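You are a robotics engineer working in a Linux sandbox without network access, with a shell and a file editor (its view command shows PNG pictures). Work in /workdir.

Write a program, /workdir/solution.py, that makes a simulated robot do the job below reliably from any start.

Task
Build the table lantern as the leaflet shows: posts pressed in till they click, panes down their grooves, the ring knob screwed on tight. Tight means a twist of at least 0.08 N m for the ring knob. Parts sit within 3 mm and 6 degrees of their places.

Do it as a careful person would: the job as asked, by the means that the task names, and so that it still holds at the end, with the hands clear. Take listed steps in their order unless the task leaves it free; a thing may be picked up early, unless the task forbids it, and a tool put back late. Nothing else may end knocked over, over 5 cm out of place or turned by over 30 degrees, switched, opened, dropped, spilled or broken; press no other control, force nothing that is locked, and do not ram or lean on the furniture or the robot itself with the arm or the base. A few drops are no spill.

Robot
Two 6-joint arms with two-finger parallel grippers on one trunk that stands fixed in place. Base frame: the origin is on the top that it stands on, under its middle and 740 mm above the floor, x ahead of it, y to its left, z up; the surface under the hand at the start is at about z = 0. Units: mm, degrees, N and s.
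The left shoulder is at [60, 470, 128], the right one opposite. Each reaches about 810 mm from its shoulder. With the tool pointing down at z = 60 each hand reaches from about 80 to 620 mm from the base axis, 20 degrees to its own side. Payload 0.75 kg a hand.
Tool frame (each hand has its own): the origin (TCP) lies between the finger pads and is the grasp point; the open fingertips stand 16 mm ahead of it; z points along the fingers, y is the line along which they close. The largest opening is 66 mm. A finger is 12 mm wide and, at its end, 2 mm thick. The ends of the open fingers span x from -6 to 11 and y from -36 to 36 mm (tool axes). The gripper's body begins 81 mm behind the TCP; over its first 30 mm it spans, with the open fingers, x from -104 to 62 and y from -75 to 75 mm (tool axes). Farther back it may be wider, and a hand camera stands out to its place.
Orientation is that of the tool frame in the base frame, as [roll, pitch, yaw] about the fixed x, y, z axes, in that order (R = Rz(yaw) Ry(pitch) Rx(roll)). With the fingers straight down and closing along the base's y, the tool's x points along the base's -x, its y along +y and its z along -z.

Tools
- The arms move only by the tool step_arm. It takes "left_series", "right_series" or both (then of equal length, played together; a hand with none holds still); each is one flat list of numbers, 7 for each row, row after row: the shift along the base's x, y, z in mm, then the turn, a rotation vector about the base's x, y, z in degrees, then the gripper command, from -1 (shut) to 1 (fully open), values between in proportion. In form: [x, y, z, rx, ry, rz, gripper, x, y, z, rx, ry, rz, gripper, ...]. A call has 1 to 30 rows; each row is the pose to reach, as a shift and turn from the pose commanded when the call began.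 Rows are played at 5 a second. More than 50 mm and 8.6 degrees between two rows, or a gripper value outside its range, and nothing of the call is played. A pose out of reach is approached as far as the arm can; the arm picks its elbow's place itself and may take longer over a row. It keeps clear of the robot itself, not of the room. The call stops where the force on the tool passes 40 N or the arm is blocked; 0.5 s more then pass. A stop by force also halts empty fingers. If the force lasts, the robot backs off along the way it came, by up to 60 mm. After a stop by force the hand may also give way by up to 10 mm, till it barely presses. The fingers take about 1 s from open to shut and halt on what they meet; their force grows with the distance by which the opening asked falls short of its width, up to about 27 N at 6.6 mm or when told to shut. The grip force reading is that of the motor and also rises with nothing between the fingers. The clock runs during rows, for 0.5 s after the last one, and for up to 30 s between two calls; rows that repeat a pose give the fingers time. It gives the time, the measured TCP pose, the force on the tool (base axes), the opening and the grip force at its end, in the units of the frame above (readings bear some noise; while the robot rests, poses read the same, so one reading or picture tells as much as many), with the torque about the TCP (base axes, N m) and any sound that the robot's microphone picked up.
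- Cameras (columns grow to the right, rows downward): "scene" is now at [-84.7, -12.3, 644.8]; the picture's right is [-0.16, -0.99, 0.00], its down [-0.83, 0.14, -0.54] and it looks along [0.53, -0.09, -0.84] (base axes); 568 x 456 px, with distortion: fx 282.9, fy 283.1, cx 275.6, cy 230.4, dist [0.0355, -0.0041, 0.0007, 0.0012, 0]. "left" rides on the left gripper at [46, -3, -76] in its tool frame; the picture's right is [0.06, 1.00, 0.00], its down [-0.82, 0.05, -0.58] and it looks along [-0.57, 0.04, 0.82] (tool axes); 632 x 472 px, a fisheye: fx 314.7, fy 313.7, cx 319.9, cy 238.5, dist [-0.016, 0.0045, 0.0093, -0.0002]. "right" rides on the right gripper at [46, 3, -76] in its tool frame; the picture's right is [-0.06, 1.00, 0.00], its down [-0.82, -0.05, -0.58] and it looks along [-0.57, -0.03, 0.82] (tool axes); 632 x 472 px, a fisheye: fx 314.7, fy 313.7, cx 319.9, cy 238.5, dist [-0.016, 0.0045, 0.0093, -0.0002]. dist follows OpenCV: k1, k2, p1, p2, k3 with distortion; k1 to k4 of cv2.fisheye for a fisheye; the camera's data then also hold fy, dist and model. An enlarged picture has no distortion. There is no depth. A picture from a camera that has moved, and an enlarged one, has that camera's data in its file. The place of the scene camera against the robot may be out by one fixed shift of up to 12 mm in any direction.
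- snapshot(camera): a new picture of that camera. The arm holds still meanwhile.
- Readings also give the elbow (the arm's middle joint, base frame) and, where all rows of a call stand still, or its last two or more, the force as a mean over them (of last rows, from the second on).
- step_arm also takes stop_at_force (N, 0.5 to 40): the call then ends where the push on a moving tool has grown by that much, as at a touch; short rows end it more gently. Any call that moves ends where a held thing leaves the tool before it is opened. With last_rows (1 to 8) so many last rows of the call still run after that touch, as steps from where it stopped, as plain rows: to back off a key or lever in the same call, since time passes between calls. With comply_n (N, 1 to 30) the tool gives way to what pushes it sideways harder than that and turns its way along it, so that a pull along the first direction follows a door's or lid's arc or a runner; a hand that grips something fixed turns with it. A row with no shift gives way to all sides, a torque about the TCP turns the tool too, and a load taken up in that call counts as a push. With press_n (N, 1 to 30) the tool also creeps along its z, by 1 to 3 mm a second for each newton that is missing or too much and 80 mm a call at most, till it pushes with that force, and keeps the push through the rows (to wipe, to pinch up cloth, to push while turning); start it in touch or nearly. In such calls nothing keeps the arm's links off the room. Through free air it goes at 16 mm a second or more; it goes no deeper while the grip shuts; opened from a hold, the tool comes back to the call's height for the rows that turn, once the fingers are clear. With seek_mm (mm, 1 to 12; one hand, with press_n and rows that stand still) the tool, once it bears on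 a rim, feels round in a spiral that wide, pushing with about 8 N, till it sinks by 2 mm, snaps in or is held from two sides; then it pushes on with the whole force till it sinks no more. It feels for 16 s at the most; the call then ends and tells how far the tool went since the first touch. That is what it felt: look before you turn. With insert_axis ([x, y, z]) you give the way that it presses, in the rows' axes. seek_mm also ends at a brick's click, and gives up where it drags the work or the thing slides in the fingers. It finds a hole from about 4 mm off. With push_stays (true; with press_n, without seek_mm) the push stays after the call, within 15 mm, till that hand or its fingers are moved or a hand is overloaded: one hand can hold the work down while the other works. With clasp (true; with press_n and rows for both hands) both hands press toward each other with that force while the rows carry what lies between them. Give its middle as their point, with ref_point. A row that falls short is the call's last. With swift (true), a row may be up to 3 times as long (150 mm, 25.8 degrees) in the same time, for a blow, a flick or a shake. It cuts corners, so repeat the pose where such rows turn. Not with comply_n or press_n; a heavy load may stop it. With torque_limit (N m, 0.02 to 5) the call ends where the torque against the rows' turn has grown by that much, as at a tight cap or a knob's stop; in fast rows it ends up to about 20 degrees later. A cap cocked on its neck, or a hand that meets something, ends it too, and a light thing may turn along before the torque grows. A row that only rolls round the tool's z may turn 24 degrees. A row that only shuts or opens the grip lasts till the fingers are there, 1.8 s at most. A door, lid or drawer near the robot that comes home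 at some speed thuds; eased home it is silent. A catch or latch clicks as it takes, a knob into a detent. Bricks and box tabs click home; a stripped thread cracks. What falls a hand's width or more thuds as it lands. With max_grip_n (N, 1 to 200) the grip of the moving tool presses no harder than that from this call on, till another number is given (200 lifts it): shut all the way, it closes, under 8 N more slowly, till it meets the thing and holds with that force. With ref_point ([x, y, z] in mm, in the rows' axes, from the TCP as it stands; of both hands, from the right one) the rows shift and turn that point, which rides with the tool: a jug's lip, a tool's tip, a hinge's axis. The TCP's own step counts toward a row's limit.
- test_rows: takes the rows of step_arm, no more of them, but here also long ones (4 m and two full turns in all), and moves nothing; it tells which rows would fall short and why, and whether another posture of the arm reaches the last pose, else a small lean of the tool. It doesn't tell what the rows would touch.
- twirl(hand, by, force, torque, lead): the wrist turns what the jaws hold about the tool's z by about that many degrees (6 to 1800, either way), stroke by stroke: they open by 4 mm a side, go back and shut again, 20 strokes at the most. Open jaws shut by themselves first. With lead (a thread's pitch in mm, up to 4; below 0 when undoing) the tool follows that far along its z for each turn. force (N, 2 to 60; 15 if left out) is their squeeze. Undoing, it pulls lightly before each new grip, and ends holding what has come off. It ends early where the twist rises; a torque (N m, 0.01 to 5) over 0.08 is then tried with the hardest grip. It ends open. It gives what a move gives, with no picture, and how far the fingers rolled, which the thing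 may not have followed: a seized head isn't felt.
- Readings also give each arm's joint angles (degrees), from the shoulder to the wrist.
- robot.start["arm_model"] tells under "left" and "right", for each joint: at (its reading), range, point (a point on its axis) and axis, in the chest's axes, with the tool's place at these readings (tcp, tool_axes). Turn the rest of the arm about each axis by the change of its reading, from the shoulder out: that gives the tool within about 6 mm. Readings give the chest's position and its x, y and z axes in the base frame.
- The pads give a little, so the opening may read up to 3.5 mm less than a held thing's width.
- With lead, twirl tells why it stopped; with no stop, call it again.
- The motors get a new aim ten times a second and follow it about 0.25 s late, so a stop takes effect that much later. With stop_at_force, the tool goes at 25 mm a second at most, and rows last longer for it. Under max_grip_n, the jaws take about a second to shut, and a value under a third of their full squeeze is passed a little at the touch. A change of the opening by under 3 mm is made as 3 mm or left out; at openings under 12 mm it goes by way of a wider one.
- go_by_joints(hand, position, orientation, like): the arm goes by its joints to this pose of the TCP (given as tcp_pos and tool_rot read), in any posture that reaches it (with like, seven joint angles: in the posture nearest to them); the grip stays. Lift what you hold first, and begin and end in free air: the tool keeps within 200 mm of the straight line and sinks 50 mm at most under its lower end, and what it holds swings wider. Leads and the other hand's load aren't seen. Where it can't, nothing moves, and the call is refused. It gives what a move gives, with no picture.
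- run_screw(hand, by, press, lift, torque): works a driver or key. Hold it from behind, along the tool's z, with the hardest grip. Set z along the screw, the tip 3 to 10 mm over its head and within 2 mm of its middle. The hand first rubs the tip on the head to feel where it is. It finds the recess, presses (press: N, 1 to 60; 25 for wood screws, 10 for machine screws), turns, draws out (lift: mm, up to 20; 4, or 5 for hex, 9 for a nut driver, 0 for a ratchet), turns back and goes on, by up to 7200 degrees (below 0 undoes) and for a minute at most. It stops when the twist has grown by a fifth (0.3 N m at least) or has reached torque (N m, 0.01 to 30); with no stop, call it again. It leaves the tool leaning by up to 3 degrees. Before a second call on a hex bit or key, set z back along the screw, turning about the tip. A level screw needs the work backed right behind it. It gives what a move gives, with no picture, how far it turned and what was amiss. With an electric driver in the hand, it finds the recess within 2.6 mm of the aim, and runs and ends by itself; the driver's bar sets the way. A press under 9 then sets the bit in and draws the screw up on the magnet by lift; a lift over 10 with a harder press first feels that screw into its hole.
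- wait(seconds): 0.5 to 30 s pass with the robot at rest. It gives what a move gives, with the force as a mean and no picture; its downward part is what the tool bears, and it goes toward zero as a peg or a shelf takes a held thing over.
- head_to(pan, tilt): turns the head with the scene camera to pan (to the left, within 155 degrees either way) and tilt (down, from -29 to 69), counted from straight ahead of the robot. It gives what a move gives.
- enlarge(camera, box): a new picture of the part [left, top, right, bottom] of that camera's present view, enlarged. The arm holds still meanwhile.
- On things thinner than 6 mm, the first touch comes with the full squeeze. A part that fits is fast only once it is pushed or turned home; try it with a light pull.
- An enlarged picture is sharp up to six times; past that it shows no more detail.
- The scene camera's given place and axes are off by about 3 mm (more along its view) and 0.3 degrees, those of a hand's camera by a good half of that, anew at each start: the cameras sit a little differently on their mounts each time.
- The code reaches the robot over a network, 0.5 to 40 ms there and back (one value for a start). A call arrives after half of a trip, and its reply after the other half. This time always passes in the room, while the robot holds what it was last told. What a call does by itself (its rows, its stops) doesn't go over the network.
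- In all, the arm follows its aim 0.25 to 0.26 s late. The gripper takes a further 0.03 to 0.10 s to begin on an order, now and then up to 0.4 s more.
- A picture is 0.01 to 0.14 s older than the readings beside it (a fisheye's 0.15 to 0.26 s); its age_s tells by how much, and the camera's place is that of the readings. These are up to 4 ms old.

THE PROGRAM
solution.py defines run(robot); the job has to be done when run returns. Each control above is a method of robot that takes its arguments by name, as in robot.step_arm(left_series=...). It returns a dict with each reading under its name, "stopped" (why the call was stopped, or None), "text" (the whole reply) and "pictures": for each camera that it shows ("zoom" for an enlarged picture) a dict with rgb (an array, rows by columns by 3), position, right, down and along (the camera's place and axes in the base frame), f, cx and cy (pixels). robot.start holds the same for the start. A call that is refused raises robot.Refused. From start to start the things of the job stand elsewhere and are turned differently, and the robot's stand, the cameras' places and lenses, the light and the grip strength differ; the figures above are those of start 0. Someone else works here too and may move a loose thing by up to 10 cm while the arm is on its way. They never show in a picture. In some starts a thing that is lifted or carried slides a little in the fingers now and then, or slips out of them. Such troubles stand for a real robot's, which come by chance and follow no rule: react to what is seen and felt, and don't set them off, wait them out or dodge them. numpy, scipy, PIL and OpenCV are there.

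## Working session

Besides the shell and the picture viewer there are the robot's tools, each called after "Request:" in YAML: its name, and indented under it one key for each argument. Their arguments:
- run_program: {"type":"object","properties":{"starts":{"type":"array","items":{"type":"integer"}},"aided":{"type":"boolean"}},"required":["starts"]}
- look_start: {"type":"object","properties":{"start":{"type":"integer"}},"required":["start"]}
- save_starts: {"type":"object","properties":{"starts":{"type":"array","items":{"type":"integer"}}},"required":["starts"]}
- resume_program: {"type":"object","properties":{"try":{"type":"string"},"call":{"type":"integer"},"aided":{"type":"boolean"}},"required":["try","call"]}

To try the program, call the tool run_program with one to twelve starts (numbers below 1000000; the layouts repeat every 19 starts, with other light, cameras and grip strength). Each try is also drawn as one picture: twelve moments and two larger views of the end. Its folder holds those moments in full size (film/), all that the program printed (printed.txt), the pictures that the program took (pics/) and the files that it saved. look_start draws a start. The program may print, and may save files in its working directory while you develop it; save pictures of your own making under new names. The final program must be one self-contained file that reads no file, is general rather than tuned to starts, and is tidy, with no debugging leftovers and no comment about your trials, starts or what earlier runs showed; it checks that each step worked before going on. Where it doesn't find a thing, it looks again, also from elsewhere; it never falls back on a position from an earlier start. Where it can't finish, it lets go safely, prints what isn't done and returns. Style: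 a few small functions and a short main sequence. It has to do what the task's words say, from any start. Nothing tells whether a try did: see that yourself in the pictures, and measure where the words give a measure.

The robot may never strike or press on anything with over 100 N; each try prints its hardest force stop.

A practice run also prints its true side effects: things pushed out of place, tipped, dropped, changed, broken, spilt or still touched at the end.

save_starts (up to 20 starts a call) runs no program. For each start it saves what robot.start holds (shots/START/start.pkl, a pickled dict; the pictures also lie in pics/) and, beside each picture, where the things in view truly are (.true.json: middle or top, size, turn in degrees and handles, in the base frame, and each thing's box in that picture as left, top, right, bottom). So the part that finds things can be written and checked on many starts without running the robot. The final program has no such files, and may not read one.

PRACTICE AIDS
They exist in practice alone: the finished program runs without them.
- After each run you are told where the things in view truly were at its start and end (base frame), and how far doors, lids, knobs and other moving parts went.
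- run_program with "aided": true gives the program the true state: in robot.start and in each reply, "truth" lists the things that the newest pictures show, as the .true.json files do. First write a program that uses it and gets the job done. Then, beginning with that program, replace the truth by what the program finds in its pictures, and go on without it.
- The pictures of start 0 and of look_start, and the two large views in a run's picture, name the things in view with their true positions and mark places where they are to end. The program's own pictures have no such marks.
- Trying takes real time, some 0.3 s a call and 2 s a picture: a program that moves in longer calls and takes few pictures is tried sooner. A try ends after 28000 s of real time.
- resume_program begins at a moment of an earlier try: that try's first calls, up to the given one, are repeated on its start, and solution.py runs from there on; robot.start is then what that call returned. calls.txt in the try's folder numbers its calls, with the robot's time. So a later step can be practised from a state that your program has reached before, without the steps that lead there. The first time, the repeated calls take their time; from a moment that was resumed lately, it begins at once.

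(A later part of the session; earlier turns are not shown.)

```bash
cd /workdir; cat src/a_geo.py src/b_shapes.py src/b2_parts.py src/c_vision.py
```

```text
import collections
import contextlib
import dataclasses
import functools
import itertools

import cv2
import numpy as np
from scipy.linalg import block_diag
from scipy.sparse.csgraph import dijkstra
from scipy.spatial import ConvexHull, KDTree
from scipy.spatial.distance import cdist
from scipy.spatial.transform import Rotation

inv, norm = np.linalg.inv, np.linalg.norm


class Trouble(Exception):
    """A step did not work out."""


# ---------------------------------------------------------------- poses (4 x 4, mm and degrees)

def shift(x=0.0, y=0.0, z=0.0):
    T = np.eye(4)
    T[:3, 3] = x, y, z
    return T


def turn(x=0.0, y=0.0, z=0.0):
    T = np.eye(4)
    T[:3, :3] = Rotation.from_rotvec([x, y, z], degrees=True).as_matrix()
    return T


def pose_of(twist):
    return shift(*twist[:3]) @ turn(*twist[3:])


def twist_of(T):
    return np.r_[T[:3, 3], Rotation.from_matrix(T[:3, :3]).as_rotvec(degrees=True)]


def apply(T, points):
    """Points of frame T in its parent frame; T may be a stack of poses."""
    moved = np.asarray(points, float) @ np.swapaxes(T[..., :3, :3], -1, -2)
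    return moved + (T[:3, 3] if T.ndim == 2 else T[..., None, :3, 3])


def between(A, B, share):
    """The pose that share of the way from A to B."""
    return A @ pose_of(share * twist_of(inv(A) @ B))


def yaw_of(T):
    return np.degrees(np.arctan2(T[1, 0], T[0, 0]))


def carry(T):
    """The 6 x 6 matrix that turns a small twist in frame T into one in T's parent frame."""
    A = np.kron(np.eye(2), T[:3, :3])
    A[:3, 3:] = np.radians(np.cross(T[:3, 3], T[:3, :3].T).T)
    return A


def spread(mm, degrees):
    """Covariance of a twist with these standard deviations."""
    return np.diag(np.r_[np.broadcast_to(mm, 3), np.broadcast_to(degrees, 3)] ** 2.0)


def turned(T, cov, point=(0, 0, 0)):
    """The covariance of a twist along the base frame's axes at this point of frame T, as one in frame T."""
    A = carry(shift(*point)) @ np.kron(np.eye(2), T[:3, :3].T)
    return A @ cov @ A.T


# ---------------------------------------------------------------- shapes of the parts

class Shape:
    """Points along the edges that pictures show, convex solids that hide, and boxes to keep clear of."""

    def __init__(self):
        self.solids, self.boxes = [], []
        self.points, self.along = np.zeros((0, 3)), np.zeros((0, 3))
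        self.faces, self.round = np.zeros((0, 2, 3)), np.zeros(0, bool)

    @property
    def middle(self):
        return (self.points.min(0) + self.points.max(0)) / 2

    def edge(self, a, b, faces=np.zeros((2, 3)), is_round=False):
        n = int(np.ceil(norm(b - a) / 1.5))
        self.points = np.vstack([self.points, a + np.outer((np.arange(n) + 0.5) / n, b - a)])
        self.along = np.vstack([self.along, np.tile((b - a) / norm(b - a), (n, 1))])
        self.faces = np.concatenate([self.faces, np.tile(faces, (n, 1, 1))])
        self.round = np.r_[self.round, [is_round] * n]

    def outline(self, corners, faces=np.zeros((2, 3))):
        for a, b in zip(corners, np.roll(corners, 1, 0)):
            self.edge(a, b, faces)
        return self

    def solid(self, *rings, edges=True):
        hull = ConvexHull(np.vstack(rings))
        self.solids.append(np.unique(hull.equations.round(6), axis=0))
        for i, neighbours in enumerate(hull.neighbors if edges else ()):
            for j in neighbours[neighbours > i]:
                faces = hull.equations[[i, j], :3]
                if faces[0] @ faces[1] < 0.99999:
                    ends = hull.points[np.intersect1d(hull.simplices[i], hull.simplices[j])]
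                    self.edge(*ends, faces, faces[0] @ faces[1] > 0.9)
        return self

    def box(self, half, low, high, x=0.0, y=0.0):
        self.boxes.append((shift(x, y, (low + high) / 2), np.r_[np.broadcast_to(half, 2), (high - low) / 2]))
        return self

    def add(self, other, T=np.eye(4)):
        self.boxes += [(T @ middle, half) for middle, half in other.boxes]
        self.solids += [planes @ inv(T) for planes in other.solids]
        self.points = np.vstack([self.points, apply(T, other.points)])
        self.along = np.vstack([self.along, other.along @ T[:3, :3].T])
        self.faces = np.concatenate([self.faces, other.faces @ T[:3, :3].T])
        self.round = np.r_[self.round, other.round]
        return self

    def gaps(self, points):
        """At least so far are the points from the solids."""
        return np.min([(planes[:, :3].astype(np.float32) @ points.T + planes[:, 3:].astype(np.float32)).max(0)
                       for planes in self.solids], 0)

    def hides(self, eye, points):
        hidden = np.zeros(len(points), bool)
        for planes in self.solids:
            rate = (points - eye) @ planes[:, :3].T
            cross = -(planes[:, :3] @ eye + planes[:, 3] + 0.08) / np.where(rate == 0, 1e-12, rate)
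            hidden |= np.where(rate < 0, cross, 0).max(1) < np.where(rate >= 0, cross, 1).min(1).clip(max=1)
        return hidden


def square(half, z, x=0.0, y=0.0):
    """Corners of a level square, or of a rectangle if half is a pair."""
    return np.c_[np.array([[1, 1], [-1, 1], [-1, -1], [1, -1]]) * half + [x, y], [z] * 4].astype(float)


def circle(radius, z, sides=48):
    a = np.arange(sides) * 2 * np.pi / sides
    return np.c_[radius * np.cos(a), radius * np.sin(a), [z] * sides]



def base_shape():
    S = Shape().solid(square(66, 4.5), square(66, 22.9)).outline(square(65, 24))
    S.solid(circle(24, 24), circle(24, 34)).outline(circle(20.6, 34))
    for x, y, _ in square(50, 0):
        S.outline(square(5.77, 24, x, y)).outline(square(4.77, 22.9, x, y))
    return S.box(66, 0, 24).box(20, 24, 34)


def candle_shape():
    return Shape().solid(circle(20, 0), circle(20, 70)).box(18, 0, 70).box(2, 70, 77)


def post_shape():
    S = Shape()
    for yaw in QUARTERS:
        S.add(Shape().solid(square(3, 0, 5, 5), square(3, 110.3, 5, 5), square(2.05, 115.3, 5.95, 5.95)), turn(z=yaw))
    return S.solid(square(4, -13.5), square(4, 122.4), square(2.2, 124.2)).box(8, 0, 115).box(4, -14, 124)


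def pane_shape():
    """The glass hardly shows, so the edges are those of its print."""
    S = Shape()
    for half, angle in (((39.5, 52), 0), ((36.3, 48.9), 0), ((1, 30), 0), ((1, 30), 60), ((1, 30), 120)):
        S.add(Shape().outline(square(half, 0), FLAT), shift(z=57) @ turn(x=90) @ turn(z=angle))
    return S.box((45.5, 1.5), 0, 114)


def frame_shape():
    S = Shape()
    for yaw in QUARTERS:
        bar = Shape().solid(square((61, 10.5), 0, 0, 50.5), square((61, 10.5), 12, 0, 50.5), edges=False)
        for half in (61, 40):
            bar.edge(np.array([half, half, 0.]), np.array([half, half, 12.]))
        S.add(bar.outline(square(4.4, 12, 50, 50)).box((61, 10.5), 0, 12, 0, 50.5), turn(z=yaw))
    for half, z in itertools.product((61, 40), (0, 12)):
        S.outline(square(half, z))
    return S


def roof_shape():
    S = Shape().solid(square(58, 8), square(58, 11)).solid(square(56, 11), square(17, 45))
    S.solid(square(16.9, 45), square(16.9, 66)).solid(circle(3, 66, 24), circle(3, 74.3, 24))
    return S.box(39, 0, 8).box(58, 8, 14).box(40, 14, 30).box(17, 30, 66).box(3, 66, 75)


def knob_shape():
    S = Shape().solid(circle(12, 0), circle(12, 9), circle(6.7, 14)).outline(circle(4.4, 0, 24))
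    rings = [apply(shift(z=29) @ turn(y=a) @ shift(x=13.9), circle(2.95, 0, 16)) for a in range(0, 360, 15)]
    for ring, after in zip(rings, rings[1:] + rings[:1]):
        P, way = Shape().solid(ring, after), (after - ring).mean(0)
        keep = np.abs(P.along @ way) > 0.9 * norm(way)
        P.points, P.along, P.faces, P.round = P.points[keep], P.along[keep], P.faces[keep], P.round[keep] | True
        S.add(P)
    return S.box(11, 0, 12).box((17, 3), 12, 46)


def board_shape(half, height, slot):
    S = Shape().solid(square(half, 0), square(half, height - 0.7), square(np.subtract(half, 0.7), height))
    for x in SLOTS:
        S.outline(square(slot, height, x))
    return S.box(half, 0, height)


def leaflet_shape():
    sheet = Shape().outline(square((210, 148), 0)).box((210, 148), -5, 0)
    return Shape().add(sheet, shift(0, -19, 135) @ turn(x=61.3)).box((210, 96), 0, 30)


@functools.lru_cache(64)
def hand_shape(gap, sweep=0):
    """The gripper in its tool frame, with the space that its fingers sweep in opening by so much more."""
    S = Shape()
    for side in (1, -1):
        tip, middle, root = (np.array([[x, side * (gap / 2 + y), z] for x in xs for y in np.add(ys, [0, sweep / 2])])
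                             for xs, ys, z in FINGER)
        S.solid(tip, middle).solid(middle, root, edges=False)
    keep = S.points[:, 2] > -28
    S.points, S.along, S.faces, S.round = S.points[keep], S.along[keep], S.faces[keep], S.round[keep]
    for half, x, front, back in (((20, 75), 0, -58, -100), ((80, 28), -36, -82, -135), ((36, 36), 0, -82, -235)):
        S.solid(square(half, front, x), square(half, back, x), edges=False)
    return S


def hand_balls(gap):
    """Balls (x, y, z, radius) that cover the gripper in its tool frame, the fingers' first."""
    z = np.r_[15.7, 8, 0, np.arange(-10, -70, -10)]
    xs, ys, zs = (np.array(v) for v in zip(*FINGER))
    balls = [np.c_[np.interp(-z, -zs, x), side * (gap / 2 + np.interp(-z, -zs, y)), z, 0 * z]
             for x in xs.T for y in ys.T for side in (1, -1)]
    balls += [[[0, y, -84, 22] for y in (-56, -28, 0, 28, 56)], [[x, 0, -108, 30] for x in (-86, -45, 0)]]
    return np.vstack([*balls, [[50, 0, -76, 15], [0, 0, -150, 38], [0, 0, -200, 38]]])


FLAT = np.array([[0, 0, 1], [0, 0, -1]])
QUARTERS = 0, 90, 180, 270
SLOTS = -75, -25, 25, 75
FINGER = ((-1.27, 8.58), (0, 1.4), 15.7), ((-16.1, 17.8), (3.65, 20.8), -30), ((-26, 25), (5, 28), -58)

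# ---------------------------------------------------------------- fitting shapes to pictures

BINS = 12


class View:
    """An undistorted picture, its camera's pose and, by direction, the edge nearest to each pixel."""

    def __init__(self, picture, pose):
        self.pose, self.rgb = pose, picture['rgb']
        self.f, self.centre = picture['f'], np.array([picture['cx'], picture['cy']])
        self.size = np.array(self.rgb.shape[1::-1])
        self.use(*find_edges(self.rgb))

    def use(self, place, angle):
        self.edges, self.angles = np.vstack([place, [[1e4, 1e4]]]).astype(np.float32), angle
        self.nearest = np.full((BINS, *self.rgb.shape[:2]), -1, np.int32)
        pixel = np.clip(np.rint(place).astype(int), 0, self.size - 1)
        for b in range(BINS):
            chosen = np.flatnonzero(np.abs((angle - b * 180 / BINS + 90) % 180 - 90) < 17)
            if len(chosen):
                index = np.full(self.rgb.shape[:2], -1, np.int32)
                index[pixel[chosen, 1], pixel[chosen, 0]] = chosen
                _, label = cv2.distanceTransformWithLabels((index < 0).astype(np.uint8), cv2.DIST_L2, 5,
                                                           labelType=cv2.DIST_LABEL_PIXEL)
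                self.nearest[b] = index[index >= 0][label - 1]

    def leave_out(self, placed):
        """Forgets the edges that these pairs of a shape and its pose account for."""
        keep = np.ones(len(self.angles), bool)
        for shape, T in placed:
            points, along = visible(self, shape, T, placed, 3000)
            pixels, ahead = (self.project(apply(T, p)) for p in (points, points + along))
            for (du, dv), near in zip(ahead - pixels, KDTree(self.edges[:-1]).query_ball_point(pixels, 3.5)):
                keep[near] &= np.abs(np.cos(np.radians(self.angles[near]) - np.arctan2(dv, du))) > 0.3
        self.use(self.edges[:-1][keep], self.angles[keep])

    def pixels(self, in_camera):
        return self.f * in_camera[..., :2] / np.maximum(in_camera[..., 2:], 1.0) + self.centre

    def project(self, points):
        return self.pixels(apply(inv(self.pose), points))

    def inside(self, pixels, margin=4):
        return ((pixels > margin) & (pixels < self.size - 1 - margin)).all(-1)

    def to_edge(self, pixels, normals):
        """The way from each pixel to the nearest edge that runs across its normal."""
        b = np.rint(np.arctan2(normals[..., 1], normals[..., 0]) * (BINS / np.pi)).astype(int) % BINS
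        at = np.clip(pixels + 0.5, 0, self.size - 1).astype(int)
        return self.edges[self.nearest[b, at[..., 1], at[..., 0]]] - pixels


def find_edges(rgb):
    """Sub-pixel places of a picture's colour edges and the directions of their normals."""
    smooth = cv2.GaussianBlur(np.log(rgb.astype(np.float32) + 25), (0, 0), 1.0)
    gx, gy = (cv2.Scharr(smooth, -1, *d, scale=1 / 32) for d in ((1, 0), (0, 1)))
    xx, xy, yy = ((a * b).mean(2) for a, b in ((gx, gx), (gx, gy), (gy, gy)))
    strength = np.sqrt((xx + yy + np.hypot(xx - yy, 2 * xy)) / 2)
    xx, xy, yy = (cv2.GaussianBlur(m, (0, 0), 1.2) for m in (xx, xy, yy))
    angle = np.arctan2(2 * xy, xx - yy) / 2
    u, v = np.meshgrid(*(np.arange(n, dtype=np.float32) for n in rgb.shape[1::-1]))
    nu, nv = np.cos(angle), np.sin(angle)
    before, after = (cv2.remap(strength, u + s * nu, v + s * nv, cv2.INTER_LINEAR,
                               borderMode=cv2.BORDER_REPLICATE) for s in (-1, 1))
    clear = np.hypot(xx - yy, 2 * xy) > 0.7 * (xx + yy)
    on = (strength > before) & (strength >= after) & clear & (strength > max(0.012, 3 * np.median(strength)))
    step = (after - before)[on] / (2 * (2 * strength - before - after)[on])
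    return np.c_[u[on] + step * nu[on], v[on] + step * nv[on]], np.degrees(angle[on])


def visible(view, shape, T, others, most):
    """Edge points and their directions, in the shape's frame, that the view shows of it at pose T."""
    eye = (inv(T) @ view.pose)[:3, 3]
    sight = shape.points - eye
    sight /= norm(sight, axis=1, keepdims=True)
    first, second = np.einsum('nij,nj->in', shape.faces, sight)
    edge_on = (shape.faces.prod(1).sum(1) < -0.99) & (np.abs(first) < 0.22)
    keep = (~shape.round | (first * second < 0)) & ~edge_on & (norm(np.cross(shape.along, sight), axis=1) > 0.1)
    keep &= view.inside(view.project(apply(T, shape.points))) & (apply(inv(view.pose) @ T, shape.points)[:, 2] > 20)
    index = np.flatnonzero(keep)[::1 + keep.sum() // (6 * most)]
    for other, place in ((shape, T), *others):
        into = inv(place) @ T
        index = index[~other.hides(apply(into, eye), apply(into, shape.points[index]))]
    cell = (view.project(apply(T, shape.points[index])) // 4).astype(int)
    index = index[np.sort(np.unique(cell @ [1, 4096], return_index=True)[1])]
    index = index[np.linspace(0, len(index) - 1, min(most, len(index))).astype(int)]
    return shape.points[index], shape.along[index]


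def misfit(view, samples, poses, slopes=True):
    """For each pose and edge point: the distance to the picture's edge, its part along the normal,
    and how that part changes with a twist of the shape."""
    points, along = (s.astype(np.float32) for s in samples)
    M = (inv(view.pose) @ poses).astype(np.float32)
    back = M[:, :3, :3].transpose(0, 2, 1)
    p, d = points @ back + M[:, None, :3, 3], along @ back
    depth = np.maximum(p[..., 2:], 1.0)
    ray = p[..., :2] / depth
    normal = (d[..., :2] - ray * d[..., 2:])[..., ::-1] * np.float32([-1, 1])
    normal /= np.hypot(normal[..., :1], normal[..., 1:]) + 1e-9
    way = view.to_edge(view.f * ray + view.centre.astype(np.float32), normal)
    across = (way * normal).sum(-1)
    distance = np.maximum(np.abs(across), np.hypot(way[..., 0], way[..., 1]) - 1.5)
    if not slopes:
        return distance
    pull = (np.concatenate([normal, -(normal * ray).sum(-1, keepdims=True)], -1) * (view.f / depth)) @ M[:, :3, :3]
    return distance, across, np.concatenate([pull, np.radians(np.cross(points, pull))], -1)


def poses_of(T, twists):
    P = np.tile(np.eye(4), (len(twists), 1, 1))
    P[:, :3, :3] = Rotation.from_rotvec(twists[:, 3:], degrees=True).as_matrix()
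    P[:, :3, 3] = twists[:, :3]
    return T @ P


def match(distance, reach):
    """The share of the edge points that lie within about this reach (pixels) of an edge."""
    return np.exp(-(distance / reach) ** 2 / 2).mean(1)


def descend(view, samples, T, prior, twists, reaches):
    """Draws each of the twists of T to the edges within ever shorter reach."""
    for reach in reaches:
        distance, across, slope = (x.astype(float) for x in misfit(view, samples, poses_of(T, twists)))
        weight = 1 / (1 + (distance / reach) ** 2) ** 2
        pull = (slope * weight[..., None]).transpose(0, 2, 1) / (reach ** 2 * max(1, distance.shape[1] / 150))
        sureness = pull @ slope
        twists = twists + np.linalg.solve(sureness + prior, pull @ across[..., None] - prior @ twists[..., None])[..., 0]
    return twists, match(distance, reach), sureness


Fit = collections.namedtuple('Fit', 'pose score sureness', defaults=(0.0, None))


def fit(view, shape, T, cov, others, tries=2500):
    """The shape's pose near T, the share of its edges found there and the pose's inverse covariance;
    cov is the covariance of T's error as a twist in the shape's frame."""
    samples, prior, random = visible(view, shape, T, others, 200), inv(cov), np.random.default_rng(0)
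    if len(samples[0]) < 20:
        return Fit(T)
    slope = misfit(view, samples, T[None])[2][0]
    reach = np.clip(np.sqrt(np.mean((slope @ cov * slope).sum(1))) / 4, 2, 14)
    twists = random.multivariate_normal(np.zeros(6), cov, tries, method='cholesky')
    score = match(misfit(view, [s[::2] for s in samples], poses_of(T, twists), False), reach)
    twists = np.vstack([np.zeros(6), twists[np.argsort(-score)[:60]]])
    twists, score, _ = descend(view, samples, T, prior, twists, np.geomspace(1.5 * reach, 1.5, 9))
    for count in (40, 20):
        best = twists[np.argmax(score - 0.004 * (twists @ prior * twists).sum(1))]
        samples = visible(view, shape, T @ pose_of(best), others, 500)
        if len(samples[0]) < 20:
            return Fit(T)
        sureness = descend(view, samples, T, prior, best[None], [4.0])[2][0]
        twists = np.vstack([best, random.multivariate_normal(best, inv(sureness / 30 + prior), count, method='cholesky')])
        twists, score, sureness = descend(view, samples, T, prior, twists, [3, 2, 1.5, 1, 1, 1])
    i = np.argmax(score - 0.004 * (twists @ prior * twists).sum(1))
    return Fit(T @ pose_of(twists[i]), score[i], sureness[i])


def likely_poses(view, shape, rests, spots):
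    """These poses, each moved to where it suits the view best within 80 mm of each spot; the likeliest first."""
    steps, likely = np.array(list(itertools.product(range(-78, 80, 4), repeat=2))), []
    for (x, y), rest in itertools.product(spots, rests):
        poses = np.tile(shift(x, y) @ rest, (len(steps), 1, 1))
        samples = visible(view, shape, poses[0], (), 64)
        if len(samples[0]) >= 20:
            poses[:, :2, 3] += steps
            poses = poses[np.argsort(-match(misfit(view, [s[::4] for s in samples], poses, False), 3.5))[:80]]
            score = match(misfit(view, samples, poses, False), 3.5)
            likely.append((score.max(), poses[score.argmax()]))
    return [T for _, T in sorted(likely, key=lambda c: -c[0])[:200]]


def search_fallen(view, shape, spot, others):
    """The best fit of a shape that has fallen near a spot, where it may lean on others or lie on them."""
    corners, fits = box_points(shape), []
    rests = poses_of(np.eye(4), np.c_[np.zeros((1500, 3)), Rotation.random(1500, 0).as_rotvec(degrees=True)])
    rests[:, :3, 3] = -np.c_[(rests[:, :3, :3] @ shape.middle)[:, :2], apply(rests, corners)[..., 2].min(1)]
    view.leave_out(others)
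    for T in likely_poses(view, shape, rests, square(80, 0, *spot[:2])[:, :2])[:40]:
        sight = view.pose[:3, 3] - apply(T, shape.middle)
        sight = np.r_[sight / norm(sight), 0, 0, 0]
        nearer = poses_of(np.eye(4), np.outer(np.arange(0, 200, 5), sight)) @ T
        T = nearer[np.argmax(box_gaps(apply(nearer, corners), boxes_of(others)).min(1) > -4)]
        fits.append(fit(view, shape, T, turned(T, spread(4, 6) + np.outer(sight, sight) * 400, shape.middle), others, 400))
    return max(fits, key=lambda found: found.score, default=Fit(None))


def search(view, shape, rests, others):
    """Where on the table, and in which of these resting poses, a shape fits best; and that fit."""
    likely = [T for T in likely_poses(view, shape, rests, itertools.product(range(20, 680, 160), range(-480, 481, 160)))
              if box_gaps(apply(T, shape.points.mean(0, keepdims=True)), boxes_of(others)) > 1]
    fits = [(T, fit(view, shape, T, turned(T, spread([3, 3, 6], [0.7, 0.7, 5])), others, 200)) for T in likely[:16]]
    return max(fits, key=lambda c: c[1].score, default=(None, Fit(None)))
```

```bash
cd /workdir; cat src/d_kin.py src/e_world.py
```

```text
# ---------------------------------------------------------------- kinematics

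def spins(axis, degrees):
    """Turns about the y (1) or z (2) axis by each of the angles."""
    c, s = np.cos(np.radians(degrees)), np.sin(np.radians(degrees))
    i, j = (axis + 1) % 3, (axis + 2) % 3
    T = np.tile(np.eye(4), (*np.shape(degrees), 1, 1))
    T[..., i, i], T[..., j, j], T[..., j, i], T[..., i, j] = c, c, s, -s
    return T


class Linkage:
    """One arm's joints: waist, shoulder, elbow, forearm roll, wrist pitch and wrist roll."""
    AXES = 2, 1, 1, 2, 1, 2
    USED = [0, 1, 3, 4, 5, 6]

    def __init__(self, model, chest):
        shoulder, elbow, wrist = np.array(model['point'])[[1, 3, 5]]
        mirror = model['axis'][0][2]
        self.signs = np.array([mirror, 1, 1, mirror, 1, mirror])
        self.shoulder = shoulder + chest
        self.upper, self.fore, self.hand = norm(elbow - shoulder), norm(wrist - elbow), norm(model['tcp'] - wrist)
        ahead = (elbow - shoulder) @ np.cross(model['axis'][1], [0, 0, 1])
        self.crank = np.degrees(np.arctan2(ahead, (elbow - shoulder)[2])) - model['at'][1]
        self.low, self.high = np.array(model['range'])[self.USED].T
        self.links = [shift(*self.shoulder), np.eye(4), shift(*(turn(y=self.crank) @ shift(z=self.upper))[:3, 3]),
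                      shift(z=self.fore), np.eye(4), np.eye(4)]

    def frames(self, q):
        """The frame after each joint, and the tool's, for one set of angles or many."""
        T, frames = np.eye(4), []
        for link, axis, angle in zip(self.links, self.AXES, np.moveaxis(q, -1, 0)):
            T = T @ link @ spins(axis, angle)
            frames.append(T)
        return frames + [T @ shift(z=self.hand)]

    def tool(self, q):
        return self.frames(q)[-1]

    def angles(self, T):
        """The angles for one tool pose or many; nan where the arm is too short."""
        x, y, z = np.moveaxis(T[..., :3, 3] - self.hand * T[..., :3, 2] - self.shoulder, -1, 0)
        cosine = (x * x + y * y + z * z - self.upper ** 2 - self.fore ** 2) / (2 * self.upper * self.fore)
        bend = np.arccos(np.where(np.abs(cosine) < 1, cosine, np.nan))
        lean = np.arctan2(np.hypot(x, y), z) - np.arctan2(self.fore * np.sin(bend), self.upper + self.fore * cosine)
        waist, lean, bend = np.degrees([np.arctan2(y, x), lean, bend])
        W = spins(1, -lean - bend) @ spins(2, -waist) @ T
        wrist = np.degrees([np.arctan2(W[..., 1, 2], W[..., 0, 2]), np.arccos(W[..., 2, 2].clip(-1, 1)),
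                            np.arctan2(W[..., 2, 1], -W[..., 2, 0])])
        return np.stack([waist, lean - self.crank, bend + self.crank, *wrist], -1)

    def loads(self, q):
        """A measure of the arm's own weight on each joint."""
        *frames, tool = self.frames(q)
        masses = (2, frames[2][:3, 3], 0.4), (3, frames[3][:3, 3], 0.5), (6, apply(tool, [0, 0, -110]), 0.9)
        return np.array([sum(m * np.cross(F[:3, axis], F[:3, 3] - p)[2] for link, p, m in masses if j < link) / 500
                         for j, (F, axis) in enumerate(zip(frames, self.AXES))])

    def slopes(self, q):
        """The tool's twist, in its own frame, for one degree of each joint."""
        *frames, tool = self.frames(q)
        return np.array([carry(inv(tool) @ F)[:, 3 + axis] for F, axis in zip(frames, self.AXES)]).T



# ---------------------------------------------------------------- what is known of all poses

class Node:
    """A frame that rides on a parent frame. The belief holds the covariance of its error."""

    def __init__(self, belief, parent, local, cov):
        self.belief, self.parent, self.local = belief, parent, local
        self.at = slice(len(belief.cov), len(belief.cov) + len(cov))
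        belief.cov = block_diag(belief.cov, cov)
        belief.nodes.append(self)

    @property
    def pose(self):
        return self.local if self.parent is None else self.parent.pose @ self.local

    def own_slopes(self):
        return np.eye(6)

    def slopes(self):
        """This frame's twist for a change of each of the belief's unknowns."""
        J = np.zeros((6, len(self.belief.cov))) if self.parent is None else carry(inv(self.local)) @ self.parent.slopes()
        J[:, self.at] = self.own_slopes()
        return J

    def correct(self, step):
        self.local = self.local @ pose_of(step)

    def doubt(self, cov):
        self.belief.cov[self.at, self.at] += cov

    def put(self, parent, local, cov):
        """Forgets what was known of this frame."""
        self.parent, self.local = parent, local
        self.belief.cov[self.at] = self.belief.cov[:, self.at] = 0
        self.doubt(cov)

    def attach(self, parent):
        """Lets it ride on another frame from where it is now."""
        A = np.eye(len(self.belief.cov))
        self.local, A[self.at] = self.belief.relate(parent, self)
        self.parent, self.belief.cov = parent, A @ self.belief.cov @ A.T


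class Joints(Node):
    """An arm's linkage, whose true angles differ from the readings by errors that depend on the posture."""

    def __init__(self, belief, linkage):
        spreads = np.repeat([1.3, 0.4, 0.4, 0.6], 6)
        super().__init__(belief, None, np.eye(4), np.diag(spreads ** 2))
        self.linkage, self.errors, self.reading, self.q = linkage, np.zeros(len(spreads)), None, None

    def terms(self, q):
        terms = np.ones(6), np.sin(np.radians(q)), np.cos(np.radians(q)), self.linkage.loads(q)
        return np.hstack([np.diag(t) for t in terms])

    def reading_at(self, q):
        return q - self.terms(q - self.q + self.reading) @ self.errors

    def own_slopes(self):
        return self.linkage.slopes(self.q) @ self.terms(self.reading)

    def correct(self, step=0.0):
        self.errors = self.errors + step
        self.q = self.reading + self.terms(self.reading) @ self.errors
        self.local = self.linkage.tool(self.q)


class Belief:
    """A Kalman filter over the poses of the arms, the cameras and the things."""

    def __init__(self):
        self.nodes, self.cov = [], np.zeros((0, 0))

    def things(self):
        return [node for node in self.nodes if isinstance(node, Thing)]

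    def relate(self, a, b):
        """The pose of b on a (None: the base frame), and its slopes."""
        if a is None:
            return b.pose, b.slopes()
        T = inv(a.pose) @ b.pose
        return T, b.slopes() - carry(inv(T)) @ a.slopes()

    def error(self, a, b):
        """The covariance of b's pose on a."""
        J = self.relate(a, b)[1]
        return J @ self.cov @ J.T

    def learn(self, a, b, measured, sureness):
        """Takes in a measured pose of b on a, with its inverse covariance."""
        total = np.zeros(len(self.cov))
        for _ in range(3):
            T, J = self.relate(a, b)
            gain = self.cov @ J.T @ np.linalg.solve(np.eye(6) + sureness @ J @ self.cov @ J.T, sureness)
            step = gain @ (twist_of(inv(T) @ measured) + J @ total) - total
            total += step
            for node in self.nodes:
                node.correct(step[node.at])
        cov = self.cov - gain @ J @ self.cov
        self.cov = (cov + cov.T) / 2


class Thing(Node):
    def __init__(self, belief, name, shape, parent=None, local=np.eye(4), cov=np.zeros((6, 6))):
        super().__init__(belief, parent, local, cov)
        self.name, self.shape = name, shape

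    def family(self):
        """Itself and the things that ride on it."""
        return [self] + [t for child in self.belief.things() if child.parent is self for t in child.family()]

    def slack(self):
        """The covariance of the twist by which it may have moved unseen."""
        return spread(1, 1)

    def whole(self):
        """Its shape with all that rides on it, but for what is transparent."""
        S = Shape()
        for thing in self.family():
            if thing is self or thing.shape.solids:
                S.add(thing.shape, inv(self.pose) @ thing.pose)
        return S


def camera_pose(picture):
    T = shift(*picture['position'])
    T[:3, :3] = Rotation.from_matrix(np.array([picture[k] for k in ('right', 'down', 'along')]).T).as_matrix()
    return T


def stitched(tiles, f):
    """One picture of focal length f, put together from enlarged pictures of one camera."""
    starts = [-np.array([t['cx'], t['cy']]) * f / t['f'] for t in tiles]
    low = np.min(starts, 0)
    size = np.max([s + np.multiply(t['rgb'].shape[1::-1], f / t['f']) for s, t in zip(starts, tiles)], 0) - low
    rgb = np.zeros((int(size[1]), int(size[0]), 3), np.uint8)
    for start, t in zip(starts, tiles):
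        move = np.c_[np.eye(2) * f / t['f'], start - low]
        cv2.warpAffine(t['rgb'], move, rgb.shape[1::-1], rgb, borderMode=cv2.BORDER_TRANSPARENT)
    return dict(rgb=rgb, f=f, cx=-low[0], cy=-low[1])


FOUND = 0.5     # the share of a thing's edges that a picture must show


class Camera(Node):
    def __init__(self, belief, robot, name, parent, local, cov):
        super().__init__(belief, parent, local, cov)
        self.robot, self.name, self.data = robot, name, robot.start['pictures'][name]

    def view(self, points, f=0):
        """An enlarged picture of these points (None if they are out of sight), of focal length f if one is given."""
        p, size = apply(inv(self.pose), points), self.data['rgb'].shape[1::-1]
        off = np.hypot(p[:, 0], p[:, 1]) + 1e-9
        angle = np.arctan2(off, p[:, 2])
        radius = self.data['f'] * (angle if self.parent else np.tan(angle))
        pixels = (p[:, :2] * (radius / off)[:, None] + [self.data['cx'], self.data['cy']])[angle < 0.95]
        low, high = np.clip([pixels.min(0, initial=1e4), pixels.max(0, initial=0)], 0, size)
        if min(high - low) < 8:
            return None
        counts = np.ceil((high - low) / size * f / self.data['f']).clip(1).astype(int)
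        boxes = [np.clip(low + (high - low) * np.add(cell, [[0], [1]]) / counts + [[-8], [8]], 0, size)
                 for cell in np.ndindex(*counts)]
        tiles = [self.robot.enlarge(camera=self.name, box=box.astype(int).ravel().tolist())['pictures']['zoom']
                 for box in boxes]
        if self.parent:
            self.parent.track(camera_pose(tiles[0]) @ inv(self.parent.mount), self.parent.joints.reading)
        return View(stitched(tiles, f) if f else tiles[0], self.pose)

    def others(self, thing):
        return [(t.shape, t.pose) for t in self.belief.things() if t not in thing.family()]

    def see(self, view, thing):
        """Fits the thing, with what rides on it, to the view and learns from that; tells whether it was found."""
        view.pose, shape = self.pose, thing.whole()
        cov = 3 * self.belief.error(self, thing) + spread(0.3, 0.2)
        found = fit(view, shape, thing.pose, cov, self.others(thing))
        if 0 < found.score < 0.75:
            moved = fit(view, shape, thing.pose, cov + thing.slack(), self.others(thing))
            if moved.score > max(found.score + 0.12, FOUND + 0.05):
                thing.doubt(thing.slack())
                found = moved
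        return self.learn(thing, found)

    def learn(self, thing, found):
        if found.score >= FOUND:
            self.belief.learn(self, thing, inv(self.pose) @ found.pose, found.sureness / 12)
        return found.score >= FOUND

    def discover(self, view, part):
        """Searches the whole view for a part that rests on the table; tells whether it was found."""
        view.pose = self.pose
        rest, found = search(view, part.whole(), part.kind.rests, self.others(part))
        if found.score < part.kind.likeness:
            return False
        part.put(None, rest, turned(rest, spread([10, 10, 0.2], [0.1, 0.1, 6])))
        return self.learn(part, found)

    def look(self, *things):
        """Looks at the things in one picture; tells for each whether it was found."""
        points = []
        for thing in things:
            unsure = 2.5 * np.sqrt(np.diag(self.belief.error(self, thing))[:3]) + 6
            points += [apply(thing.pose, thing.whole().points[::8] + unsure * corner)
                       for corner in itertools.product((-1, 1), repeat=3)]
        view = self.view(np.vstack(points))
        return [view is not None and self.see(view, thing) for thing in things]
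```

```bash
cd /workdir; cat src/f_arm.py src/g_plan.py
```

```text
# ---------------------------------------------------------------- moving an arm

PLAY = np.array([0.35, 0.17, 0.43, 0.08, 0.08, 0.26])   # degrees by which each moving joint trails its aim,
DRAG = np.array([0, 0.38, 0, 0, 0, 0])                  # more of that for each unit of load,
SAG = np.array([0, 0.82, 0.53, 0.5, 0.5, 0])            # and degrees by which it gives way to that load
SWAY = spread(1.2, 0.3)                                 # the tool's error beyond the joints' errors
PER_DEGREE = np.array([8, 9, 6, 3, 3.5, 1.5])           # mm that the hand travels for a degree of each joint
STIFFNESS = np.array([3.8, 3.8, 3.2, 1.7, 1.7, 1.7])    # N m for each degree that a joint is short of its aim
SHOULDER, ROLL = np.eye(6)[[1, 5]]


class Hand(Thing):
    """One arm's tool frame, with its camera, and the moves that make up for the joints' friction."""

    def __init__(self, belief, robot, side):
        self.robot, self.linkage = robot, Linkage(robot.start['arm_model'][side], np.array([0, 0, 128.0]))
        self.joints = Joints(belief, self.linkage)
        super().__init__(belief, side, None, self.joints, np.eye(4), SWAY)
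        self.heard = ''
        self.note(robot.start)
        self.mount = inv(self.read) @ camera_pose(robot.start['pictures'][side])
        self.camera = Camera(belief, robot, side, self, self.mount, spread(1.7, 0.2))
        self.opening, self.other = 66.0, None
        self.lose_aim()

    @property
    def q(self):
        return self.joints.q

    @property
    def load(self):
        return next((thing for thing in self.belief.things() if thing.parent is self), None)

    def lose_aim(self):
        """For when the robot has changed the commanded pose by itself."""
        self.bias = np.zeros(6)
        self.aim, self.aim_known = self.aim_for(self.joints.reading, 0), False

    def aim_for(self, reading, way):
        """What to command so that joints that move this way (1 or -1) come to rest at these readings."""
        load = self.linkage.loads(reading)
        return reading + self.bias - SAG * load + way * (PLAY + DRAG * np.abs(load))

    def find_aim(self):
        """In free air: commands the present pose outright, so that later rows start from a known pose."""
        if not self.aim_known:
            self.lose_aim()
            T = self.linkage.tool(self.aim)
            turned = Rotation.from_matrix(T[:3, :3]).as_euler('xyz', degrees=True)
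            with contextlib.suppress(self.robot.Refused):
                self.note(self.robot.go_by_joints(hand=self.name, position=T[:3, 3].tolist(), orientation=turned.tolist(),
                                                  like=self.reply[self.name + '_joint angles']))
                self.aim_known = True

    def note(self, reply):
        """Takes in the readings of a reply."""
        self.reply, self.gap = reply, reply[self.name + '_finger_gap']
        self.shape = hand_shape(round(self.gap, 1))
        self.heard += reply.get('text', '').partition('heard:')[2].partition('\n')[0]
        read = shift(*reply[self.name + '_tcp_pos'])
        read[:3, :3] = Rotation.from_euler('xyz', reply[self.name + '_tool_rot'], degrees=True).as_matrix()
        self.track(read, np.array(reply[self.name + '_joint angles'])[Linkage.USED] * self.linkage.signs)

    def track(self, read, reading):
        """Takes in the tool's pose as the motors read it, given joint readings near it."""
        self.read = read
        J, miss = self.linkage.slopes(reading), twist_of(inv(self.linkage.tool(reading)) @ self.read)
        reading = reading + J.T @ np.linalg.solve(J @ J.T + spread(1.5, 1), miss)
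        if self.joints.reading is not None:
            kept = np.exp(-norm((reading - self.joints.reading) * PER_DEGREE) / 400)
            self.local = pose_of(kept * twist_of(self.local))
            self.belief.cov[self.at] *= kept
            self.belief.cov[:, self.at] *= kept
            self.doubt((1 - kept ** 2) * SWAY)
        self.joints.reading = reading
        self.joints.correct()

    def angles(self, T):
        return self.linkage.angles(T @ inv(self.local))

    def pose_at(self, q):
        return self.linkage.tool(q) @ self.local

    def spare(self, q):
        """Degrees left to the nearest joint limit, those of a nearly straight elbow counting less."""
        inward = self.linkage.signs[0]
        low = np.array([min(76.5 * inward, -62 * inward), -100, 20, -170, 10, -172])
        high = np.array([max(76.5 * inward, -62 * inward), 68, 145, 170, 124, 172])
        reading = q - self.q + self.joints.reading
        return np.nan_to_num(np.minimum((reading - low) * [1, 1, 0.25, 1, 1, 1], high - reading).min(-1), nan=-99)

    def follow(self, path, hold=1, free=True):
        """Plays true joint angles row by row. In free air it learns how far the arm sags from its aim."""
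        at, aim, aims, used = self.joints.reading, self.aim, [], False
        for q in path:
            reading = self.joints.reading_at(q)
            moves = np.abs(reading - at) * PER_DEGREE > 0.25
            aim = np.where(moves, self.aim_for(reading, np.sign(reading - at)), aim)
            at, used = np.where(moves, reading, at), used | moves
            aims.append(aim)
        self.play(aims + aims[-1:] * hold)
        if free and self.aim_known:
            self.bias = np.clip(self.bias + 0.4 * used * (at - self.joints.reading).clip(-1, 1), -2, 2)

    def play(self, aims):
        """Commands these joint angles, with rows in between where the steps are long."""
        steps, aims = itertools.pairwise([self.aim, *aims]), []
        for a, b in steps:
            way = twist_of(inv(self.linkage.tool(a)) @ self.linkage.tool(b))
            turning = norm(way[3:]) / (8 if (a != b)[:5].any() else 23)
            aims += list(np.linspace(a, b, int(max(norm(way[:3]) / 46, turning)) + 2)[1:])
        for first in range(0, len(aims), 30):
            start, rows = self.linkage.tool(self.aim), []
            for self.aim in aims[first:first + 30]:
                T = self.linkage.tool(self.aim)
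                rows += [*(T - start)[:3, 3], *twist_of(T @ inv(start))[3:], self.opening / 33 - 1]
            try:
                self.note(self.robot.step_arm(**{self.name + '_series': [float(x) for x in rows]}))
            except self.robot.Refused as refusal:
                self.lose_aim()
                raise Trouble(f'a move of the {self.name} arm was refused: {refusal}')
            if self.reply['stopped'] or 'out of reach' in self.reply['text']:
                self.lose_aim()
            if self.reply['stopped']:
                raise Trouble(f'the {self.name} arm was {self.reply["stopped"]}')

    def swing(self, postures):
        """Goes through the postures by the joints."""
        path = []
        for a, b in itertools.pairwise([self.q, *postures]):
            ways = np.array([self.linkage.slopes(q) @ (b - a) for q in np.linspace(a, b, 5)])
            rows = int(max(norm(ways[:, :3], axis=1).max() / 36, norm(ways[:, 3:], axis=1).max() / 6.5)) + 1
            path += [*np.linspace(a, b, rows + 1)[1:], b]
        self.follow(path, 2)

    def straight(self, start, end, pace):
        """The postures along the straight way between two tool poses, pace mm apart."""
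        way = twist_of(inv(start) @ end)
        rows = int(max(norm(way[:3]), 3 * norm(way[3:])) / pace) + 1
        path = self.angles(np.array([between(start, end, (i + 1) / rows) for i in range(rows)]))
        if self.spare(path).min() < -2:
            raise Trouble(f'the {self.name} arm cannot reach')
        return path

    def line(self, T, pace=10.0, **how):
        self.follow(self.straight(self.pose, T, pace), **how)

    def settle(self, T, point, within=0.8, tries=5):
        """In free air, takes this point of the tool frame to where it is at the pose T. The big joints
        stick and slip by millimetres, so the wrist takes out what is left sideways."""
        for _ in range(tries):
            miss, twist = apply(T, point) - apply(self.pose, point), twist_of(T @ inv(self.pose))[3:]
            if norm(miss[:2]) > 4 or abs(miss[2]) > 2 or norm(twist[:2]) > 0.9:
                self.line(T)
            elif norm(miss[:2]) > within or abs(twist[2]) > 0.5:
                J = carry(shift(*-apply(self.pose, point)) @ self.pose) @ self.linkage.slopes(self.q)
                weight = np.array([1, 1, 0.2, 0.5, 0.5, 1.2])
                step = np.linalg.lstsq(weight[:, None] * J[:, 3:], weight * np.r_[miss, twist], rcond=None)[0]
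                self.follow([self.q + np.r_[0, 0, 0, step]])
            else:
                break

    def lean(self, newtons, point):
        """The change of aim with which this point of the tool frame bears down that much harder."""
        J = carry(shift(*-apply(self.pose, point)) @ self.pose) @ self.linkage.slopes(self.q)
        return -np.degrees(J[2] * newtons / 1000) / STIFFNESS

    def grip(self, opening):
        self.opening = opening
        self.play([self.aim] * 3)

    def relax(self, extra=0.0):
        """Centres each joint's aim in its friction, so that the arm has no urge to creep."""
        self.play([self.aim_for(self.joints.reading, 0) + extra])

    def spin(self, degrees):
        """Rolls the tool about its own axis."""
        self.play([self.aim + ROLL * degrees])


# ---------------------------------------------------------------- keeping clear

def robot_shape():
    """The table top, the camera mast and the feet of the arms."""
    S = Shape().box(2000, -500, 0).box(45, 0, 40).box((80, 30), 0, 750, -55)
    for y in (470, -470):
        S.box(95, 0, 25, 60, y).box(60, 0, 165, 60, y)
    return S


def box_points(shape):
    """Points along the edges of a shape's boxes."""
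    points = []
    for middle, half in shape.boxes:
        grid = np.array(list(itertools.product(*(np.linspace(-1, 1, int(h / 12) + 2) for h in half))))
        points.append(apply(middle, grid[(np.abs(grid) == 1).sum(1) > 1] * half))
    return np.vstack(points)


def boxes_of(placed):
    """The boxes of these pairs of a shape and its pose."""
    return [(T @ middle, half) for shape, T in placed for middle, half in shape.boxes]


def box_gaps(points, boxes):
    """Each point's distance to the nearest box."""
    least = np.full(points.shape[:-1], 1e3, np.float32)
    for middle, half in boxes:
        beyond = np.abs(apply(inv(middle).astype(np.float32), points.astype(np.float32))) - half.astype(np.float32)
        outside = np.maximum(beyond, 0)
        deepest = np.maximum(np.maximum(beyond[..., 0], beyond[..., 1]), beyond[..., 2])
        least = np.minimum(least, np.where(deepest > 0, np.sqrt(np.einsum('...i,...i', outside, outside)), deepest))
    return least


def arm_balls(hand, q, balls):
    """Centres and radii of these balls of the tool frame, followed by seven along the arm's links."""
    frames = hand.linkage.frames(q)
    shoulder, elbow, wrist = (frames[i][..., None, :3, 3] for i in (1, 2, 4))
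    links = [a + np.array(shares)[:, None] * (b - a) for a, b, shares in
             ((shoulder, elbow, [0.5, 0.75, 1]), (elbow, wrist, [0.2, 0.4, 0.6, 0.8]))]
    centres = np.concatenate([apply(frames[-1] @ hand.local, balls[:, :3]), *links], -2)
    return centres, np.r_[balls[:, 3], 35, 35, 45, 30, 30, 32, 32]


def clearance(hand, q, balls=None, ignore=()):
    """For each posture, the least distance (mm) from the arm to everything else. Without balls that stand
    for the gripper, it counts as it is now, with its load."""
    if balls is None:
        carried = [apply(t.local, box_points(t.shape)) for t in hand.family()[1:]]
        balls = np.vstack([hand_balls(hand.gap), *(np.c_[points, 0 * points[:, 0]] for points in carried)])
    centres, radii = arm_balls(hand, q, balls)
    boxes = boxes_of((t.shape, t.pose) for t in hand.belief.things() if t.parent is not hand and t not in ignore)
    gaps = [box_gaps(centres, boxes) - radii]
    far = np.r_[np.abs(balls[:, 2] + 175) > 40, [False] * 7]
    for mine, theirs, their_radii in ((far, centres[..., -7:, :], radii[-7:] - 25),
                                      (slice(None), *arm_balls(hand.other, hand.other.q, hand_balls(hand.other.gap)[::2]))):
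        apart = norm(centres[..., mine, None, :] - theirs[..., None, :, :], axis=-1)
        gaps.append((apart - their_radii).min(-1) - radii[mine])
    return np.concatenate(gaps, -1).min(-1)


def travel(hand, goal):
    """Takes the arm to a posture by a way that keeps clear of everything."""
    hand.find_aim()
    ends = np.array([hand.q, goal])
    room = clearance(hand, ends) - 1
    random = np.random.default_rng(0)
    stops = hand.q + random.random((200, 1)) * (goal - hand.q)
    stops += random.normal([0, -15, -10, 0, 0, 0], [15, 15, 20, 15, 20, 15], stops.shape) * random.random((200, 1)) * 1.5
    stops = np.vstack([ends, ends + [0, -8, 0, 0, 0, 0], stops])
    stops = np.vstack([ends, stops[2:][(hand.spare(stops[2:]) > 2) & (clearance(hand, stops[2:]) > 25)]])
    length = cdist(stops * PER_DEGREE, stops * PER_DEGREE)
    cost = length + 60

    @functools.cache
    def clear(i, j):
        q = np.linspace(stops[i], stops[j], int(length[i, j] / 12) + 2)
        needed = (room + 0.15 * cdist(q * PER_DEGREE, ends * PER_DEGREE)).min(1).clip(max=25)
        return (clearance(hand, q) >= needed).all()

    while clear.cache_info().currsize < 1500:
        before, way = dijkstra(cost, indices=1, return_predecessors=True)[1], [0]
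        if before[0] < 0:
            break
        while way[-1] != 1:
            way.append(before[way[-1]])
        blocked = [(i, j) for i, j in zip(way, way[1:]) if not clear(i, j)]
        if not blocked:
            return hand.swing(stops[way[1:]])
        for i, j in blocked:
            cost[i, j] = cost[j, i] = np.inf
    raise Trouble(f'no clear way for the {hand.name} arm')
```

```bash
cd /workdir; ls runs | tail -30 | tr '\n' ' '; echo; grep -l "!! step_arm" runs/*/log.txt | wc -l; grep -h "!! step_arm" runs/*/log.txt | cut -c1-110 | sed 's/[0-9.]\+/N/g' | sort | uniq -c | sort -rn | head; cat /tmp/t1.py
```

```text
025_start14 025_start15 025_start16 025_start17 025_start18 026_start3 026_start5 027_start18 027_start3 027_start5 027_start9 028_start1 028_start10 028_start14 028_start18 028_start2 028_start4 028_start7 028_start9 029_start1 030_start1 031_start1 032_start1 033_start1 034_start1 035_start1 036_start1 037_start1 038_start1 039_start1 
5
      2    !! step_arm stopped in row N (right hand): the held thing left the tool; the commanded pose is now the meas
      2    !! step_arm stopped in row N (left hand): the held thing left the tool; the commanded pose is now the meas
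      1    !! step_arm None ["left hand out of reach, approached as far as the arm can: row N (row N: the arm can't ta
exec(open('/workdir/solution.py').read())
run_='028_start9';P=picnums(run_)
b0=load(Off(9),f'runs/{run_}/state_free_c155.pkl');spot=apply(b0.left.load.pose,POST.shape.middle)
b=load(Off(9),f'runs/{run_}/state_04_c170.pkl')
part=[p for p in b.posts if p.parent is None][0];part.lose()
view=View(stitched([pic(run_,P[c]) for c in range(159,171)],850),b.scene.pose);n0=len(view.edges)
shape=part.shape;others=b.scene.others(part);corners=box_points(shape);boxes=boxes_of(others)
rests = poses_of(np.eye(4), np.c_[np.zeros((1500, 3)), Rotation.random(1500, 0).as_rotvec(degrees=True)])
rests[:, :3, 3] = -np.c_[(rests[:, :3, :3] @ shape.middle)[:, :2], apply(rests, corners)[..., 2].min(1)]
view.leave_out(others)
L=likely_poses(view, shape, rests, square(80, 0, *spot[:2])[:, :2])
_pk.dump((view,L),open('/tmp/L.pkl','wb'))
for T in L[:40]:
    sight = view.pose[:3, 3] - apply(T, shape.middle);sight = np.r_[sight / norm(sight), 0, 0, 0]
    nearer = poses_of(np.eye(4), np.outer(np.arange(0, 200, 5), sight)) @ T
    T = nearer[np.argmax(box_gaps(apply(nearer, corners), boxes).min(1) > -4)]
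    f=fit(view, shape, T, turned(T, spread(4, 6) + np.outer(sight, sight) * 400, shape.middle), others, 400)
    print(apply(T,shape.middle),(T[:3,2]*100).round(),'->',apply(f.pose,shape.middle),(f.pose[:3,2]*100).round(),'%.2f'%f.score,len(visible(view,shape,f.pose,others,500)[0]),box_gaps(apply(f.pose,corners),boxes).min().round())
```

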